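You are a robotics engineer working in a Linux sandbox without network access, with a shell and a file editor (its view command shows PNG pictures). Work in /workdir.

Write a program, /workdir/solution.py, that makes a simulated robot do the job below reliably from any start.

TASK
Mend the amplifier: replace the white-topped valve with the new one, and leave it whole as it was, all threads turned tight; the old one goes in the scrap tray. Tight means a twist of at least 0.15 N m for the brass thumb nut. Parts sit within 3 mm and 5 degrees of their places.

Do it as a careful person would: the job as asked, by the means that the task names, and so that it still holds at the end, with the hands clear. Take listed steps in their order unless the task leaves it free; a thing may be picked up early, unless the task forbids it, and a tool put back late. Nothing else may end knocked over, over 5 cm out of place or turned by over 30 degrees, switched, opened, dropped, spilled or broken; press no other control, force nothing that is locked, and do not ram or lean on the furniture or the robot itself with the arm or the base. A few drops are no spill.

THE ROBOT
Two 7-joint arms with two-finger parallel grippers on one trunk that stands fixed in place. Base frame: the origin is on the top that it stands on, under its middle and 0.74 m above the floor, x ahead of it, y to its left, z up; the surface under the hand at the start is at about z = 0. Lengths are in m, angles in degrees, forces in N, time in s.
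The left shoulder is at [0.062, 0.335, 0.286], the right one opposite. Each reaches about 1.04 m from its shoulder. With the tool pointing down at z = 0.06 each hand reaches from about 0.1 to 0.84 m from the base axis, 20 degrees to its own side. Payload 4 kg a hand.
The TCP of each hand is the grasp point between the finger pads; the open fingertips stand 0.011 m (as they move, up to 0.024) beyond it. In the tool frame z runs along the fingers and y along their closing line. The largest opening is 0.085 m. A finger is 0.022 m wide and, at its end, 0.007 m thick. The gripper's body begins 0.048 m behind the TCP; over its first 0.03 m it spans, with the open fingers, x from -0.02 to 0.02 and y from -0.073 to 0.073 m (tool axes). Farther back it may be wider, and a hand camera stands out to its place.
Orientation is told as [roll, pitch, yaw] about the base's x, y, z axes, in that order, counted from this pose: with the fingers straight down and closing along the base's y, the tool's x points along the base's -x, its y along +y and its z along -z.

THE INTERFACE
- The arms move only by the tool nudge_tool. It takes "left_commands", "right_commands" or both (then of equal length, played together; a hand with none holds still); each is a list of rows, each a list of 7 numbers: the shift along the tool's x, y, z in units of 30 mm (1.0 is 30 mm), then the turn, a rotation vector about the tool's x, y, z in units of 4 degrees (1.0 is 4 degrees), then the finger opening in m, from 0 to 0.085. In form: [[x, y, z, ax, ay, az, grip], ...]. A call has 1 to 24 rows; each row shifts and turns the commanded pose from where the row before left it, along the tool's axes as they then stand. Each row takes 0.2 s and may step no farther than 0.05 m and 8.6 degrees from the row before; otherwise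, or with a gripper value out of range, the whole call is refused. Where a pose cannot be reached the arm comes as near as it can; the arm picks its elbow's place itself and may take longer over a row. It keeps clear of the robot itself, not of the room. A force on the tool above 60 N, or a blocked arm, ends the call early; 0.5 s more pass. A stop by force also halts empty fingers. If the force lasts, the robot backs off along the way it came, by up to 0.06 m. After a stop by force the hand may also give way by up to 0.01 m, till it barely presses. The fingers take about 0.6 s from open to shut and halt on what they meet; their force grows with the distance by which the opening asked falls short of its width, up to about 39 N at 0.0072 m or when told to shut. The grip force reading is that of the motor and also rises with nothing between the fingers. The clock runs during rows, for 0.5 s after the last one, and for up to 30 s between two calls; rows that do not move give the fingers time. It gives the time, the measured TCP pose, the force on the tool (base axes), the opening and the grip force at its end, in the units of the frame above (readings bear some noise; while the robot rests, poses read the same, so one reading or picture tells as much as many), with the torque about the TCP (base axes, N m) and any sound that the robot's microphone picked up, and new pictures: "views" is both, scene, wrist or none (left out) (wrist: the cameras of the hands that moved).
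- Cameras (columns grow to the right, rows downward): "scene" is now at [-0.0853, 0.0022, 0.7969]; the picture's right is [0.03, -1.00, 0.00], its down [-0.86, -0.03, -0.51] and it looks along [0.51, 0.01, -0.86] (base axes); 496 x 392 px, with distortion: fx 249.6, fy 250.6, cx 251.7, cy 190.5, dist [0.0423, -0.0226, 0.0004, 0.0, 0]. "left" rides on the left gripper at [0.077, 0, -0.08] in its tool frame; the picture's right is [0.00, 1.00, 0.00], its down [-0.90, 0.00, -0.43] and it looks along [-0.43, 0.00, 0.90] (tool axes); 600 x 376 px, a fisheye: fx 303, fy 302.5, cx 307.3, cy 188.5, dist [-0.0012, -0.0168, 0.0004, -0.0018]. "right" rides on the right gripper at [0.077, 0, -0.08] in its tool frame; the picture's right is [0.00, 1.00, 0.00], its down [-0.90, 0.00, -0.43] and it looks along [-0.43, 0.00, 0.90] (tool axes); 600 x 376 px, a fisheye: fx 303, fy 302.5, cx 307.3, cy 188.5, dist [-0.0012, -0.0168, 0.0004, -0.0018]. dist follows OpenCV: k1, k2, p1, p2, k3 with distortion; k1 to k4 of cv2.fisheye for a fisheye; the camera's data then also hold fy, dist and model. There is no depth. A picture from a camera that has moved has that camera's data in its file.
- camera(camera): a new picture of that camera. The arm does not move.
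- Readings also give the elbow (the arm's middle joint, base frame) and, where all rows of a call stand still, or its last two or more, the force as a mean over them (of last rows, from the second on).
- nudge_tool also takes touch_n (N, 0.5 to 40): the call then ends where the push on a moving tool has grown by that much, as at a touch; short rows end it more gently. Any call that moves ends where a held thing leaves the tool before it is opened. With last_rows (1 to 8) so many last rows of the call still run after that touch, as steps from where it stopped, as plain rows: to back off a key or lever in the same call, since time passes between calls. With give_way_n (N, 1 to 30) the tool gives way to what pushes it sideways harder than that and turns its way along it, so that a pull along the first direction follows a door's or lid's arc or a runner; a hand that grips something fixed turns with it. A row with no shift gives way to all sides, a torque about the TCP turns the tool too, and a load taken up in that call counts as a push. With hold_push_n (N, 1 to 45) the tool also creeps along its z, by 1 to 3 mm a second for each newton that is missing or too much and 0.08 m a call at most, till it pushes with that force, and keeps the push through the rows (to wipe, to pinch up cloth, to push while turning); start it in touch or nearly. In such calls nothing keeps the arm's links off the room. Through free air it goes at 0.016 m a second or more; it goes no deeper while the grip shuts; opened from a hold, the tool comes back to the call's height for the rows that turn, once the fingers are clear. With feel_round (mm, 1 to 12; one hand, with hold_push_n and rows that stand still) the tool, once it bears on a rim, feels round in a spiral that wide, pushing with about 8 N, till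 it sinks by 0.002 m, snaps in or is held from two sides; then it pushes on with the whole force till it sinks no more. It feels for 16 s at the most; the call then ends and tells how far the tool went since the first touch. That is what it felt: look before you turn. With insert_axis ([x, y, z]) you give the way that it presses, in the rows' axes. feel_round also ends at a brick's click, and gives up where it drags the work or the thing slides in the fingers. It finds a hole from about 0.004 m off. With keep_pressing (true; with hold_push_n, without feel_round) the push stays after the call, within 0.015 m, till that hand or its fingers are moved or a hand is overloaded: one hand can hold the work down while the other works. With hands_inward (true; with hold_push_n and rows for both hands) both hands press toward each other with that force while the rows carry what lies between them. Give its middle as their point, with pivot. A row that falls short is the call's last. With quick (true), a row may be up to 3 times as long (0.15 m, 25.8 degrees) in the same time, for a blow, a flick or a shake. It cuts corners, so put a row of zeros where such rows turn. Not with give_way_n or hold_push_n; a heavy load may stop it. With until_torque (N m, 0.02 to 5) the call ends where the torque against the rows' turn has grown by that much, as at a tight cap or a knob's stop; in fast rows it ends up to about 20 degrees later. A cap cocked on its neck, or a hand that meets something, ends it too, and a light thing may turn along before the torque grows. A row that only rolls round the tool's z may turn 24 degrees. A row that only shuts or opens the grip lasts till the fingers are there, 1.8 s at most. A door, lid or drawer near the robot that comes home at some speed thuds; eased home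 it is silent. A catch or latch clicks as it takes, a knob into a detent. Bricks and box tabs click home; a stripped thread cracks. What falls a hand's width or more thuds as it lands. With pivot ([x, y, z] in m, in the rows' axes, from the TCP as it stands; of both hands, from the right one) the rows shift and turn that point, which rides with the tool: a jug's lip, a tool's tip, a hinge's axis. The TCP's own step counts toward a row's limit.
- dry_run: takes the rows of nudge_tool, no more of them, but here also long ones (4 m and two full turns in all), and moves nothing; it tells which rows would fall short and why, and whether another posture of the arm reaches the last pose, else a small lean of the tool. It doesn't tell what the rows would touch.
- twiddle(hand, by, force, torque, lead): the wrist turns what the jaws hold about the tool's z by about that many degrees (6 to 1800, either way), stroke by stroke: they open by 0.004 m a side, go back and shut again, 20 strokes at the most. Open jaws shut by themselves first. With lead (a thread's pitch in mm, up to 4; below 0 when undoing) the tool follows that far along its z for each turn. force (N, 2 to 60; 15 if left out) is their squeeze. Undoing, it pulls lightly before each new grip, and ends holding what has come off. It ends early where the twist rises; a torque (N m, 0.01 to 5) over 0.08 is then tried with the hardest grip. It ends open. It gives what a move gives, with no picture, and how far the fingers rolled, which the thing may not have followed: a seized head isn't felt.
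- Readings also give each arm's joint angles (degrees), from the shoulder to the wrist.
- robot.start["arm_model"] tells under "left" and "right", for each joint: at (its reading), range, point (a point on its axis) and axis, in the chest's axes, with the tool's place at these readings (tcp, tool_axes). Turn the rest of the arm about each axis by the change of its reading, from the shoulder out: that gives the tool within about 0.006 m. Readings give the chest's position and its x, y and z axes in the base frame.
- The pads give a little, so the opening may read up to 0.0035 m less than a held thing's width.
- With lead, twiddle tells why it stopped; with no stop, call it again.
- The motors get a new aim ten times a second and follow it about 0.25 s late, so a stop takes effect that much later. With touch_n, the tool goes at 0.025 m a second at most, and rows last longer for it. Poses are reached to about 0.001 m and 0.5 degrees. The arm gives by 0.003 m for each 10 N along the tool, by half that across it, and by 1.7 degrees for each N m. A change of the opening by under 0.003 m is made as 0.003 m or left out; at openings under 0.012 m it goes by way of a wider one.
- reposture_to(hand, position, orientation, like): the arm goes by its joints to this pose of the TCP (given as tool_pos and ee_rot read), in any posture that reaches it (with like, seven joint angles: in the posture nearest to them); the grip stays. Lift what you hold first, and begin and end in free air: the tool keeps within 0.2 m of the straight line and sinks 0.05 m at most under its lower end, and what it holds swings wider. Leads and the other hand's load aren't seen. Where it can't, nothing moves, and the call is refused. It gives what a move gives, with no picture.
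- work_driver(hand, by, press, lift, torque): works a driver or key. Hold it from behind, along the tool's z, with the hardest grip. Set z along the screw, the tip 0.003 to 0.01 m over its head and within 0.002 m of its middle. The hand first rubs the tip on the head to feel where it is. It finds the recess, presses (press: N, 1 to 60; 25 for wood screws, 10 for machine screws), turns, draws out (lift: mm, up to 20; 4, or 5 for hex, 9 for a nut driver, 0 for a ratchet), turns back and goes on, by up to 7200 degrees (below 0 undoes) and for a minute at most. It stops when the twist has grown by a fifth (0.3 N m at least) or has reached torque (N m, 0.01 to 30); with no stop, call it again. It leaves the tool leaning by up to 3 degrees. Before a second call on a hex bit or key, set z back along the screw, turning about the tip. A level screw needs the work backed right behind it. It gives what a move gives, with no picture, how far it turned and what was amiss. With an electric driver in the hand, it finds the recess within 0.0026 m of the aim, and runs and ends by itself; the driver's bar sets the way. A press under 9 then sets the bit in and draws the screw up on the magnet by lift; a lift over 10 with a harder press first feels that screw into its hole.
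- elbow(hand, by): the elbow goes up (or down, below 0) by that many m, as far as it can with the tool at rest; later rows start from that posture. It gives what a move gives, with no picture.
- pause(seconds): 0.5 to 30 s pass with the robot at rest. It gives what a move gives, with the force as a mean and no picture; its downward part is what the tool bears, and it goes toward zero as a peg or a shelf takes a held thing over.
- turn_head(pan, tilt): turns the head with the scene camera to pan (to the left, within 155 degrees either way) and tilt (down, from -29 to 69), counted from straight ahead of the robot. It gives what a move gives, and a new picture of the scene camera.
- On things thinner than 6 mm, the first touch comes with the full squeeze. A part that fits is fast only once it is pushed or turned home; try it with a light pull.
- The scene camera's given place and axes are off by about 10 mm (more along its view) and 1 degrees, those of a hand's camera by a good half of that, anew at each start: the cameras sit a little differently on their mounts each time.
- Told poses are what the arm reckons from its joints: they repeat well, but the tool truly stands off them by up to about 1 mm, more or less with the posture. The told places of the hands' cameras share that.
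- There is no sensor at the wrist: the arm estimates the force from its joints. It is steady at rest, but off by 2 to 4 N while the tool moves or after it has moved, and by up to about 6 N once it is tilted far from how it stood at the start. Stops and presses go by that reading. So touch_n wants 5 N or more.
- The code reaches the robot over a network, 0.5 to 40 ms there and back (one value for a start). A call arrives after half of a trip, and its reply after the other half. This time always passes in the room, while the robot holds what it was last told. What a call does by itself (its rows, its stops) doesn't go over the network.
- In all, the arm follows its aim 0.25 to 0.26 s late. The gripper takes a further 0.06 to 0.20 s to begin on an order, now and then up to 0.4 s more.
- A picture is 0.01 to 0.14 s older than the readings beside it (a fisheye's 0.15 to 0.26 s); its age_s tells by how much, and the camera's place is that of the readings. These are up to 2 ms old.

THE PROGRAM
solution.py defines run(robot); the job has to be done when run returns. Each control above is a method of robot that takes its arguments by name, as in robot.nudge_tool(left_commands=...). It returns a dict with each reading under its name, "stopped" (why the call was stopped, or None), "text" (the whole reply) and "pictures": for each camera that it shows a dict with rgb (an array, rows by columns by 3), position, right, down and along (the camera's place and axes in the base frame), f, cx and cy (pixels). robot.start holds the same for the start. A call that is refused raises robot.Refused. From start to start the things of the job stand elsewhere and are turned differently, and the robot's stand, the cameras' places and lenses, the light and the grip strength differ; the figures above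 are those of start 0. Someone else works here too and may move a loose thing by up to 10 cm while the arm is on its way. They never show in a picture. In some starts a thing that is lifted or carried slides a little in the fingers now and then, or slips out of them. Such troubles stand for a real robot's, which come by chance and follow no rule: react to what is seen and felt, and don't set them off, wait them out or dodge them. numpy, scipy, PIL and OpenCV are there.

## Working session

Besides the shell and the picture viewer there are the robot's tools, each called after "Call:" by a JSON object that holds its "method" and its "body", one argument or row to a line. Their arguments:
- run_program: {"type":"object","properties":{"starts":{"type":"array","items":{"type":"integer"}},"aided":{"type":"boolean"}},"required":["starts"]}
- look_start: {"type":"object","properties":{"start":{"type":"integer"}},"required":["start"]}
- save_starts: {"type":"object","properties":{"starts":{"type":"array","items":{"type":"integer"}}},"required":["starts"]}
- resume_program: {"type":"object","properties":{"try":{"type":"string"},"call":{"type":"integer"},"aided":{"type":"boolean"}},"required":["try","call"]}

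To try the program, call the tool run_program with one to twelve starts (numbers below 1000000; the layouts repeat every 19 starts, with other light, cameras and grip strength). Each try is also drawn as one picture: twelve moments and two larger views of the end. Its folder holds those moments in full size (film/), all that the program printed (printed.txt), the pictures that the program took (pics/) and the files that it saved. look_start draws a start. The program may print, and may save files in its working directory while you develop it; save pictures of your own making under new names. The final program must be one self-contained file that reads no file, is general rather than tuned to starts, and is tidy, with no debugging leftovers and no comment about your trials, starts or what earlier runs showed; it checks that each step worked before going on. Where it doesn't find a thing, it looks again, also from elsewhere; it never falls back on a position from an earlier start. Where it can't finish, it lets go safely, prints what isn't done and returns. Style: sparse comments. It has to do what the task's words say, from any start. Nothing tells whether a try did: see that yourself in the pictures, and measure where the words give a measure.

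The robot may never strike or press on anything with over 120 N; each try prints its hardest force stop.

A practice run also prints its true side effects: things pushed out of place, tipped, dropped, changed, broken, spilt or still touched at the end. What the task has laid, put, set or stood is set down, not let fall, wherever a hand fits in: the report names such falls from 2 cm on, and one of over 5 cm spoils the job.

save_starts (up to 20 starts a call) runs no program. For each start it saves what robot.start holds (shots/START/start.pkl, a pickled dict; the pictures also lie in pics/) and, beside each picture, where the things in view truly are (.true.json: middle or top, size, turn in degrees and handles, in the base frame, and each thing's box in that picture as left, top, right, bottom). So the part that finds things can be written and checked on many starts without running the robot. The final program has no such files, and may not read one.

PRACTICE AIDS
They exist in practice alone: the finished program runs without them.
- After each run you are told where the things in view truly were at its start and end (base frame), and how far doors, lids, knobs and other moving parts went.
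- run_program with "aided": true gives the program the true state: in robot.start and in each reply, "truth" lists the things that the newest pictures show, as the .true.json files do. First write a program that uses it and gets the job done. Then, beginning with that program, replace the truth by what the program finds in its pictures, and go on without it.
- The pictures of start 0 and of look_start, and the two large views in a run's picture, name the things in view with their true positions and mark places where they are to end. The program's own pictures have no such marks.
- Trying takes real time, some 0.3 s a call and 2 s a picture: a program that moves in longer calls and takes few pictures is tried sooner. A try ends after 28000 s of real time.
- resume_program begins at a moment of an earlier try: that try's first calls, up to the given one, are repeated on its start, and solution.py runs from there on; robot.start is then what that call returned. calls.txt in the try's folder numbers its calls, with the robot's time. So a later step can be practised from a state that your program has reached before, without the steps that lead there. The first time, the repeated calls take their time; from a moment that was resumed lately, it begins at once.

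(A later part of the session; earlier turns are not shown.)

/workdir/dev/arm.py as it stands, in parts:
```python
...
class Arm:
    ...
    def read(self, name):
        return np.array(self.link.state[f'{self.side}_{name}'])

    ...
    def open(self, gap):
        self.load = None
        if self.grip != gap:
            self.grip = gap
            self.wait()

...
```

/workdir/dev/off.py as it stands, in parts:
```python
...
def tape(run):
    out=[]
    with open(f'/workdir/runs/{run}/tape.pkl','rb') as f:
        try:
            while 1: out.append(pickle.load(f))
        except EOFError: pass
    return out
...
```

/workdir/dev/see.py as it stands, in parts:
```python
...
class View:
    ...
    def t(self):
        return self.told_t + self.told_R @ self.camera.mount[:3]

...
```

```bash
cd /workdir && grep -l -i "torque" dev/e*.py dev/*.md 2>/dev/null; ls dev; cat runs/075_start1*/log.txt | grep "fingers rolled" | sed -E 's/.*strokes: [0-9]+//' | sort | uniq -c; grep -h "tighten.shut\|unscrew.take.shut" runs/075_start131/log.txt | cut -c1-200 | tail -3; python - <<'EOF'
exec(open('/workdir/dev/rp.py').read())
for d in sorted(glob.glob('/workdir/runs/075_*')):
    run=d.split('/')[-1]; t=tape(run)
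    n=max(i for i,c in enumerate(t) if i and c[0]=='twiddle'); s=t[n][1]['hand']
    print(run,[t[k][2][s+'_gripper_force'] for k in range(n,n+3)],[t[k][2][s+'_finger_gap'] for k in range(n,n+3)],t[n][2]['fingers rolled'],t[n][2]['strokes'])
EOF
```

```text
dev/e15.py
dev/e16.py
dev/e3.py
dev/e9.py
arm.py
arm_nominal.py
base.py
build.sh
cases.txt
coll.py
data
data.py
e1.py
e10.py
e11.py
e12.py
e13.py
e14.py
e15.py
e16.py
e17.py
e18.py
e19.py
e2.py
e20.py
e3.py
e4.py
e5.py
e6.py
e7.py
e8.py
e9.py
hist
job.py
job_nominal.py
kin.py
lg.sh
ls_truth.py
mk.sh
mont.py
off.py
rp.py
see.py
snap.py
snaps
stats.py
t1.py
t10.py
t11.py
t12.py
t2.py
t20.py
t21.py
t22.py
t23.py
t24.py
t25.py
t26.py
t27.py
t28.py
t29.py
t3.py
t30.py
t31.py
t32.py
t33.py
t34.py
t35.py
t36.py
t37.py
t38.py
t39.py
t4.py
t40.py
t41.py
t42.py
t43.py
t44.py
t5.py
t6.py
t7.py
t8.py
t9.py
view.py
wrap.py
x1.py
x2.py
     36 
     24  | stopped: the twist at the wrist rose to the torque asked for
95 205.5 unscrew.take.shut.wait L1  [320.6,-10.8,175.3] [0.1,0.1,-5.1] F[0.3,2.5,-1.4] g25.7 q[33,28,-28,100,15,56,118] 
99 217.7 unscrew.take.shut.wait L1  [320.6,-10.4,175.9] [0.3,0.0,-5.0] F[2.5,0.9,0.2] g25.7 q[33,28,-29,100,16,56,118] 
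399 873.3 refit_nut.tighten.shut.wait L1  [321.5,-11.1,171.8] [0.1,0.1,123.0] F[0.6,-0.6,0.1] g25.7 q[40,26,-18,101,10,54,-4] 
075_start116 [0.1, 35.8, 35.4] [0.0384, 0.0256, 0.0253] 2.0 2
075_start122 [0.0, 39.8, 39.5] [0.038, 0.0249, 0.0256] 1.0 2
075_start123 [0.1, 37.0, 37.1] [0.0393, 0.0249, 0.0252] 2.0 2
075_start124 [0.0, 38.9, 38.5] [0.0385, 0.0252, 0.0255] 1.0 2
075_start125 [0.1, 41.0, 40.5] [0.0391, 0.0248, 0.0253] 2.0 2
075_start126 [0.0, 36.8, 36.6] [0.0392, 0.0248, 0.0256] 2.0 2
075_start127 [0.0, 31.8, 31.7] [0.0392, 0.0248, 0.0256] 2.0 2
075_start128 [0.0, 38.1, 38.6] [0.038, 0.0249, 0.0256] 2.0 2
075_start129 [0.1, 37.9, 37.5] [0.0381, 0.0248, 0.0257] 2.0 2
075_start130 [0.0, 29.3, 29.6] [0.0392, 0.0248, 0.0256] 11.0 2
075_start131 [0.1, 38.4, 38.9] [0.0383, 0.0257, 0.0251] 2.0 2
075_start132 [0.1, 35.7, 35.1] [0.0392, 0.0248, 0.0255] 1.0 2
```

```bash
cd /workdir && cat dev/e15.py dev/e16.py; grep -l "TIGHT\|torque" dev/hist/01[0-9].py | head -3; for r in $(ls runs | grep -E "^01[0-9]"); do echo $r $(head -c 600 runs/$r/printed.txt | tr '\n' '|' | cut -c1-400); done | tail -22
```

```text
def experiment(robot):
    job = Job(robot); arm = job.right
    job.amp = new_amplifier(np.array([0.271, 0.040, 0]), 0); arm.grip = arm.gap
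    valve = job.seat(-0.034 * Y)
    def shots():
        for x, z, tilt in ((-0.05, 0.2, 0), (-0.06, 0.17, 0), (-0.03, 0.2, 12)):
            p = valve.p * [1, 1, 0] + [x, 0, z]
            arm.cross(p, rot(Y, -tilt) @ DOWN, 0.2, within=0.01); arm.picture()
    shots()
    R = job.across(arm)
    job.reach_for(arm, valve.at([0, 0, GLASS_GRIP]), R, VALVE_OPENING, 0.07, 'v')
    arm.shut(GLASS_WIDTH); arm.picture()
    for k in range(3):
        arm.line(arm.aim_p, rot(UP, -3) @ arm.aim_R); r = job.link.state; note(arm.read('wrist_torque'), arm.read('ee_rot')); arm.picture()
    arm.open(VALVE_OPENING); arm.back_off(0.07)
    shots()

def experiment(robot):
    job = Job(robot); arm = job.left; arm.grip = arm.gap
    def tq(tag):
        a = arm.read('wrist_torque')[2]
        r = job.link.call('pause', seconds=1.0)
        y = [(t['yaw'], t['centre']) for t in r['truth'] if 'nut' in t['name'] or 'valve amp' in t['name']]
        note('   ', tag, a, arm.read('wrist_torque')[2], arm.read('ee_rot')[2], y, arm.read('gripper_force'))
    for rate, n in ((1, 12), (2, 10), (4, 6), (8, 4), (12, 4), (22, 3)):
        arm.shut(NUT_WIDTH); tq('shut')
        p, R = arm.aim_p, arm.aim_R
        s = arm.follow([(p, R @ rot(UP, rate * (k + 1))) for k in range(n)]); tq(f'{rate} {s}')
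        arm.open(NUT_OPENING); arm.spin(-rate * n); tq('open')
012_start1 4 right0 6.4 [321.5,90.0,220.2] [0.0,0.0,0.0] F [-1.4,-0.5,1.5] T [0.15,-0.20,0.19] gap 85.3 0.0 q7 120.6 taken| q [55.9, 29.4, -3.2, 83.7, 1.7, 67.0, 120.6] [0.18, -0.162, 0.6532]|7 right1 10.0 [321.5,90.2,280.4] [0.0,0.2,-89.7] F [-0.6,0.4,1.2] T [-0.07,-0.09,0.08] gap 85.3 0.0 q7 38.7 taken| q [68.0, 26.7, 16.3, 77.2, -7.6, 77.0, 38.7] [0.1369, -0.1552, 0.661]|10 right2 13.5 [321.5,90
012_start13 4 right0 6.4 [271.1,-109.7,220.2] [0.0,0.0,0.0] F [0.3,-0.4,0.4] T [0.09,0.02,0.02] gap 85.1 0.1 q7 111.1 taken| q [157.5, -18.0, 99.1, 119.4, 20.7, 59.4, 111.1] [0.1791, -0.366, 0.6879]|7 right1 9.8 [271.3,-109.6,280.5] [0.1,0.0,-90.1] F [1.3,1.7,-1.5] T [-0.18,0.20,-0.01] gap 85.1 0.0 q7 45.9 taken| q [152.8, -0.6, 109.1, 111.6, 0.7, 68.1, 45.9] [0.0649, -0.3169, 0.707]|10 right2 13.3
012_start3 4 right0 5.9 [221.3,-10.4,219.3] [0.0,0.0,0.0] F [-0.4,-0.5,0.0] T [0.16,-0.27,0.15] gap 85.2 0.0 q7 128.6 taken| q [93.8, 14.0, 37.9, 110.6, -10.0, 58.7, 128.6] [0.06, -0.2239, 0.693]|7 right1 9.3 [221.0,-10.3,280.2] [-0.1,0.1,-90.0] F [0.2,0.9,-0.8] T [-0.01,0.05,-0.10] gap 85.2 0.0 q7 39.6 taken| q [109.1, 11.5, 55.7, 103.5, -10.2, 70.2, 39.6] [0.0389, -0.2431, 0.6971]|10 right2 12.7
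012_start4 4 right0 5.2 [320.6,-9.8,219.8] [0.1,0.0,-0.1] F [-2.8,-1.3,1.8] T [-0.01,-0.51,-0.19] gap 85.3 0.0 q7 116.8 taken| q [28.3, 22.3, -30.8, 99.3, 12.7, 61.8, 116.8] [0.201, -0.2611, 0.676]|7 right1 8.6 [320.8,-10.2,280.7] [0.1,0.2,-90.1] F [-0.9,-0.4,0.0] T [-0.11,-0.05,-0.19] gap 85.3 0.2 q7 35.1 taken| q [40.0, 16.5, -14.0, 92.6, 4.1, 71.2, 35.1] [0.1539, -0.259, 0.6899]|10 right2 12.1 [
012_start8 4 right0 4.9 [271.3,39.8,219.7] [0.0,0.0,-0.1] F [1.3,0.1,-1.4] T [0.19,0.17,0.05] gap 85.1 0.1 q7 110.2 taken| q [43.5, 22.8, -23.1, 97.0, 9.9, 62.3, 110.2] [0.1801, -0.2239, 0.675]|7 right1 8.3 [271.4,39.8,280.7] [0.0,0.1,-89.8] F [-0.2,1.5,-0.7] T [-0.28,0.11,-0.17] gap 85.1 0.1 q7 28.8 taken| q [56.8, 17.6, -4.3, 90.4, 1.3, 71.9, 28.8] [0.134, -0.2271, 0.6869]|10 right2 11.8 [270.4,4
012_start9 4 right0 5.3 [221.8,-9.9,220.1] [-0.1,0.0,0.0] F [-0.9,1.5,0.8] T [-0.27,-0.16,-0.05] gap 85.1 0.1 q7 111.6 taken| q [48.1, 13.7, -18.1, 108.9, 5.0, 58.2, 111.6] [0.1302, -0.2609, 0.6949]|7 right1 8.7 [221.3,-10.3,280.9] [0.0,0.1,-90.2] F [0.5,0.3,0.5] T [-0.12,0.07,-0.16] gap 85.1 0.0 q7 25.3 taken| q [56.3, 9.0, -7.8, 101.9, 1.3, 69.2, 25.3] [0.1, -0.2788, 0.7018]|10 right2 12.1 [221.3
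014_start0
014_start3
015_start3 ^^^^^^^^^^^^^^^^^| File "solution.py", line 604, in travel| self.arrive(p, R, within)| ~~~~~~~~~~~^^^^^^^^^^^^^^| File "solution.py", line 582, in arrive| raise Trouble(f'the {self.side} hand did not get where it was sent')|<run_path>.Trouble: the right hand did not get where it was sent||
016_start0 solution.py", line 1098, in take_new_valve| view, valve = self.search(arm, 'new valve', spot_valve)| ~~~~~~~~~~~^^^^^^^^^^^^^^^^^^^^^^^^^^^^^^| File "solution.py", line 809, in search| raise Trouble(f'the {name} was not found')|<run_path>.Trouble: the new valve was not found||
016_start3 elf.q[6]))| ~~~~~~~~~~^^^^^^^^^^^^^^^^^^^^^^^^^^^^^^^^^^| File "solution.py", line 615, in swing| raise Trouble(stopped)|<run_path>.Trouble: stopped (right hand): the force on the tool passed its limit at 70 N (the readings are from after the stop); the commanded pose is now the measured one||
017_start0
017_start3 .swing(PARKED, self.q[6])| ~~~~~~~~~~^^^^^^^^^^^^^^^^^^^| File "solution.py", line 658, in swing| raise Trouble(stopped)|<run_path>.Trouble: stopped (right hand): the force on the tool passed its limit at 71 N (the readings are from after the stop); the commanded pose is now the measured one||
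018_start0 solution.py", line 891, in unscrew_nut| require(fit([view], [nut])[NUT] > 8, 'the nut is not on the stud')| ~~~~~~~^^^^^^^^^^^^^^^^^^^^^^^^^^^^^^^^^^^^^^^^^^^^^^^^^^^^^^^^^^^| File "solution.py", line 751, in require| raise Trouble(complaint)|<run_path>.Trouble: the nut is not on the stud||
018_start1 solution.py", line 891, in unscrew_nut| require(fit([view], [nut])[NUT] > 8, 'the nut is not on the stud')| ~~~~~~~^^^^^^^^^^^^^^^^^^^^^^^^^^^^^^^^^^^^^^^^^^^^^^^^^^^^^^^^^^^| File "solution.py", line 751, in require| raise Trouble(complaint)|<run_path>.Trouble: the nut is not on the stud||
018_start3 for s in shares], **options)| ~~~~~~~~~~~^^^^^^^^^^^^^^^^^^^^^^^^^^^^^^^^^^^^^^^^^^^^^^^^^^^^^^^^^^^^^^^^^^^^^^^^^^^^^^^^^^^^^^^^^^^^^| File "solution.py", line 607, in follow| raise Trouble(f'the {self.side} hand lost what it held')|<run_path>.Trouble: the left hand lost what it held||
018_start8 for s in shares], **options)| ~~~~~~~~~~~^^^^^^^^^^^^^^^^^^^^^^^^^^^^^^^^^^^^^^^^^^^^^^^^^^^^^^^^^^^^^^^^^^^^^^^^^^^^^^^^^^^^^^^^^^^^^| File "solution.py", line 607, in follow| raise Trouble(f'the {self.side} hand lost what it held')|<run_path>.Trouble: the left hand lost what it held||
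019_start0 fit_new_valve: the new valve does not go home|fit_new_valve: the new valve was not found|fit_new_valve: the new valve was not found|Not done: fit new valve, refit cage, refit nut, finish|
019_start1 remove_nut: the nut slipped out of the left hand|remove_nut: the nut was not found|remove_nut: the nut was not found|Not done: remove nut, remove cage, scrap old valve, fit new valve, refit cage, refit nut, finish|
019_start2 refit_nut: the nut was not found|refit_nut: the nut was not found|refit_nut: the nut was not found|Not done: refit nut, finish|
019_start3 fit_new_valve: the pins do not go into the socket|fit_new_valve: the new valve does not go home|fit_new_valve: the new valve was not found|Not done: fit new valve, refit cage, refit nut, finish|grep: dev/hist/01[0-9].py: No such file or directory
```

```bash
cd /workdir && f=$(grep -l "^    shut" runs/0*/log.txt); echo $f; grep -h "^    [so0-9]" $f | cut -c1-200; head -5 $f | cut -c1-250
```

```text
runs/027_start108/log.txt runs/028_start108/log.txt runs/029_start108/log.txt
    open [-0.02  0.07 -0.01] [ 1.3 -1.1 -1.5] [-0.2 -0.5 41.9] 55.0 0.1
    open [-0.03  0.07 -0.01] [ 1.2 -1.1 -1.5] [-0.2 -0.5 41.9] 55.0 0.2
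    shut [0.09 0.13 0.05] [ 1.2 -1.5 -1.5] [-0.3 -0.6 41.8] 54.9 42.4
    open [-0.02 -0.32  0.09] [-2.   0.2 -0.2] [-0.1 -0.5 25.8] 68.9 0.0
    open [-0.01 -0.31  0.08] [-2.   0.2 -0.2] [-0.1 -0.5 25.8] 68.8 0.0
    shut 0.01 41.8 [11.0] 41.9
    open -0.06 29.7 [6.0] 0.0
    shut 0.0 -0.05 41.8 [(11.0, [0.271, -0.11, 0.151]), (-90.0, [0.299, -0.11, 0.084])] 41.7
    1 None 0.52 0.39 30.3 [(6.0, [0.271, -0.11, 0.151]), (-90.0, [0.299, -0.11, 0.084])] 41.5
    open 0.04 0.04 41.8 [(6.0, [0.271, -0.11, 0.151]), (-90.0, [0.299, -0.11, 0.084])] 0.1
    shut 0.13 0.05 41.6 [(6.0, [0.271, -0.11, 0.151]), (-90.0, [0.299, -0.11, 0.084])] 42.2
    2 None 0.36 0.21 22.2 [(6.0, [0.271, -0.11, 0.151]), (-90.0, [0.299, -0.11, 0.084])] 41.8
    open 0.07 0.06 41.9 [(6.0, [0.271, -0.11, 0.151]), (-90.0, [0.299, -0.11, 0.084])] 0.0
    shut 0.1 0.03 41.7 [(6.0, [0.271, -0.11, 0.151]), (-90.0, [0.299, -0.11, 0.084])] 41.8
    4 None 0.38 0.18 17.9 [(6.0, [0.271, -0.11, 0.151]), (-90.0, [0.299, -0.11, 0.084])] 41.7
    open 0.06 0.06 41.8 [(6.0, [0.271, -0.11, 0.151]), (-90.0, [0.299, -0.11, 0.084])] 0.0
    shut -0.04 -0.16 41.7 [(6.0, [0.271, -0.11, 0.151]), (-90.0, [0.299, -0.11, 0.084])] 42.0
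    8 None -0.12 -0.19 9.9 [(6.0, [0.271, -0.11, 0.151]), (-90.0, [0.299, -0.11, 0.084])] 42.3
    open 0.1 0.09 41.9 [(6.0, [0.271, -0.11, 0.151]), (-90.0, [0.299, -0.11, 0.084])] 0.0
    shut 0.03 0.01 41.7 [(6.0, [0.271, -0.11, 0.151]), (-90.0, [0.299, -0.11, 0.084])] 42.4
    12 None 0.48 0.28 -6.0 [(5.0, [0.271, -0.11, 0.151]), (-90.0, [0.299, -0.11, 0.084])] 41.6
    open -0.02 0.07 41.9 [(5.0, [0.271, -0.11, 0.151]), (-90.0, [0.299, -0.11, 0.084])] 0.1
    shut 0.14 0.09 41.8 [(5.0, [0.271, -0.11, 0.151]), (-90.0, [0.299, -0.11, 0.084])] 41.8
    22 None 0.24 0.08 -24.0 [(5.0, [0.271, -0.11, 0.151]), (-90.0, [0.299, -0.11, 0.084])] 42.2
    open -0.11 -0.11 42.0 [(5.0, [0.271, -0.11, 0.151]), (-90.0, [0.299, -0.11, 0.084])] 0.0
==> runs/027_start108/log.txt <==
        T black valve cage [271,-110,105] -90.0 0
        T good [271,-76,97] -90.0 0
        T valve [271,-144,97] -91.0 0
        T brass thumb nut [271,-110,151] 11.0 0
        T white-topped valve [233,93,28] 6.0 93

==> runs/028_start108/log.txt <==
        T black valve cage [271,-110,105] -90.0 0
        T good [271,-76,97] -90.0 0
        T valve [271,-144,97] -91.0 0
        T brass thumb nut [271,-110,151] 11.0 0
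        T white-topped valve [233,93,28] 6.0 93

==> runs/029_start108/log.txt <==
        T black valve cage [271,-110,105] -90.0 0
        T good [271,-76,97] -90.0 0
        T valve [271,-144,97] -91.0 0
        T brass thumb nut [271,-110,151] 11.0 0
        T white-topped valve [233,93,28] 6.0 93
```

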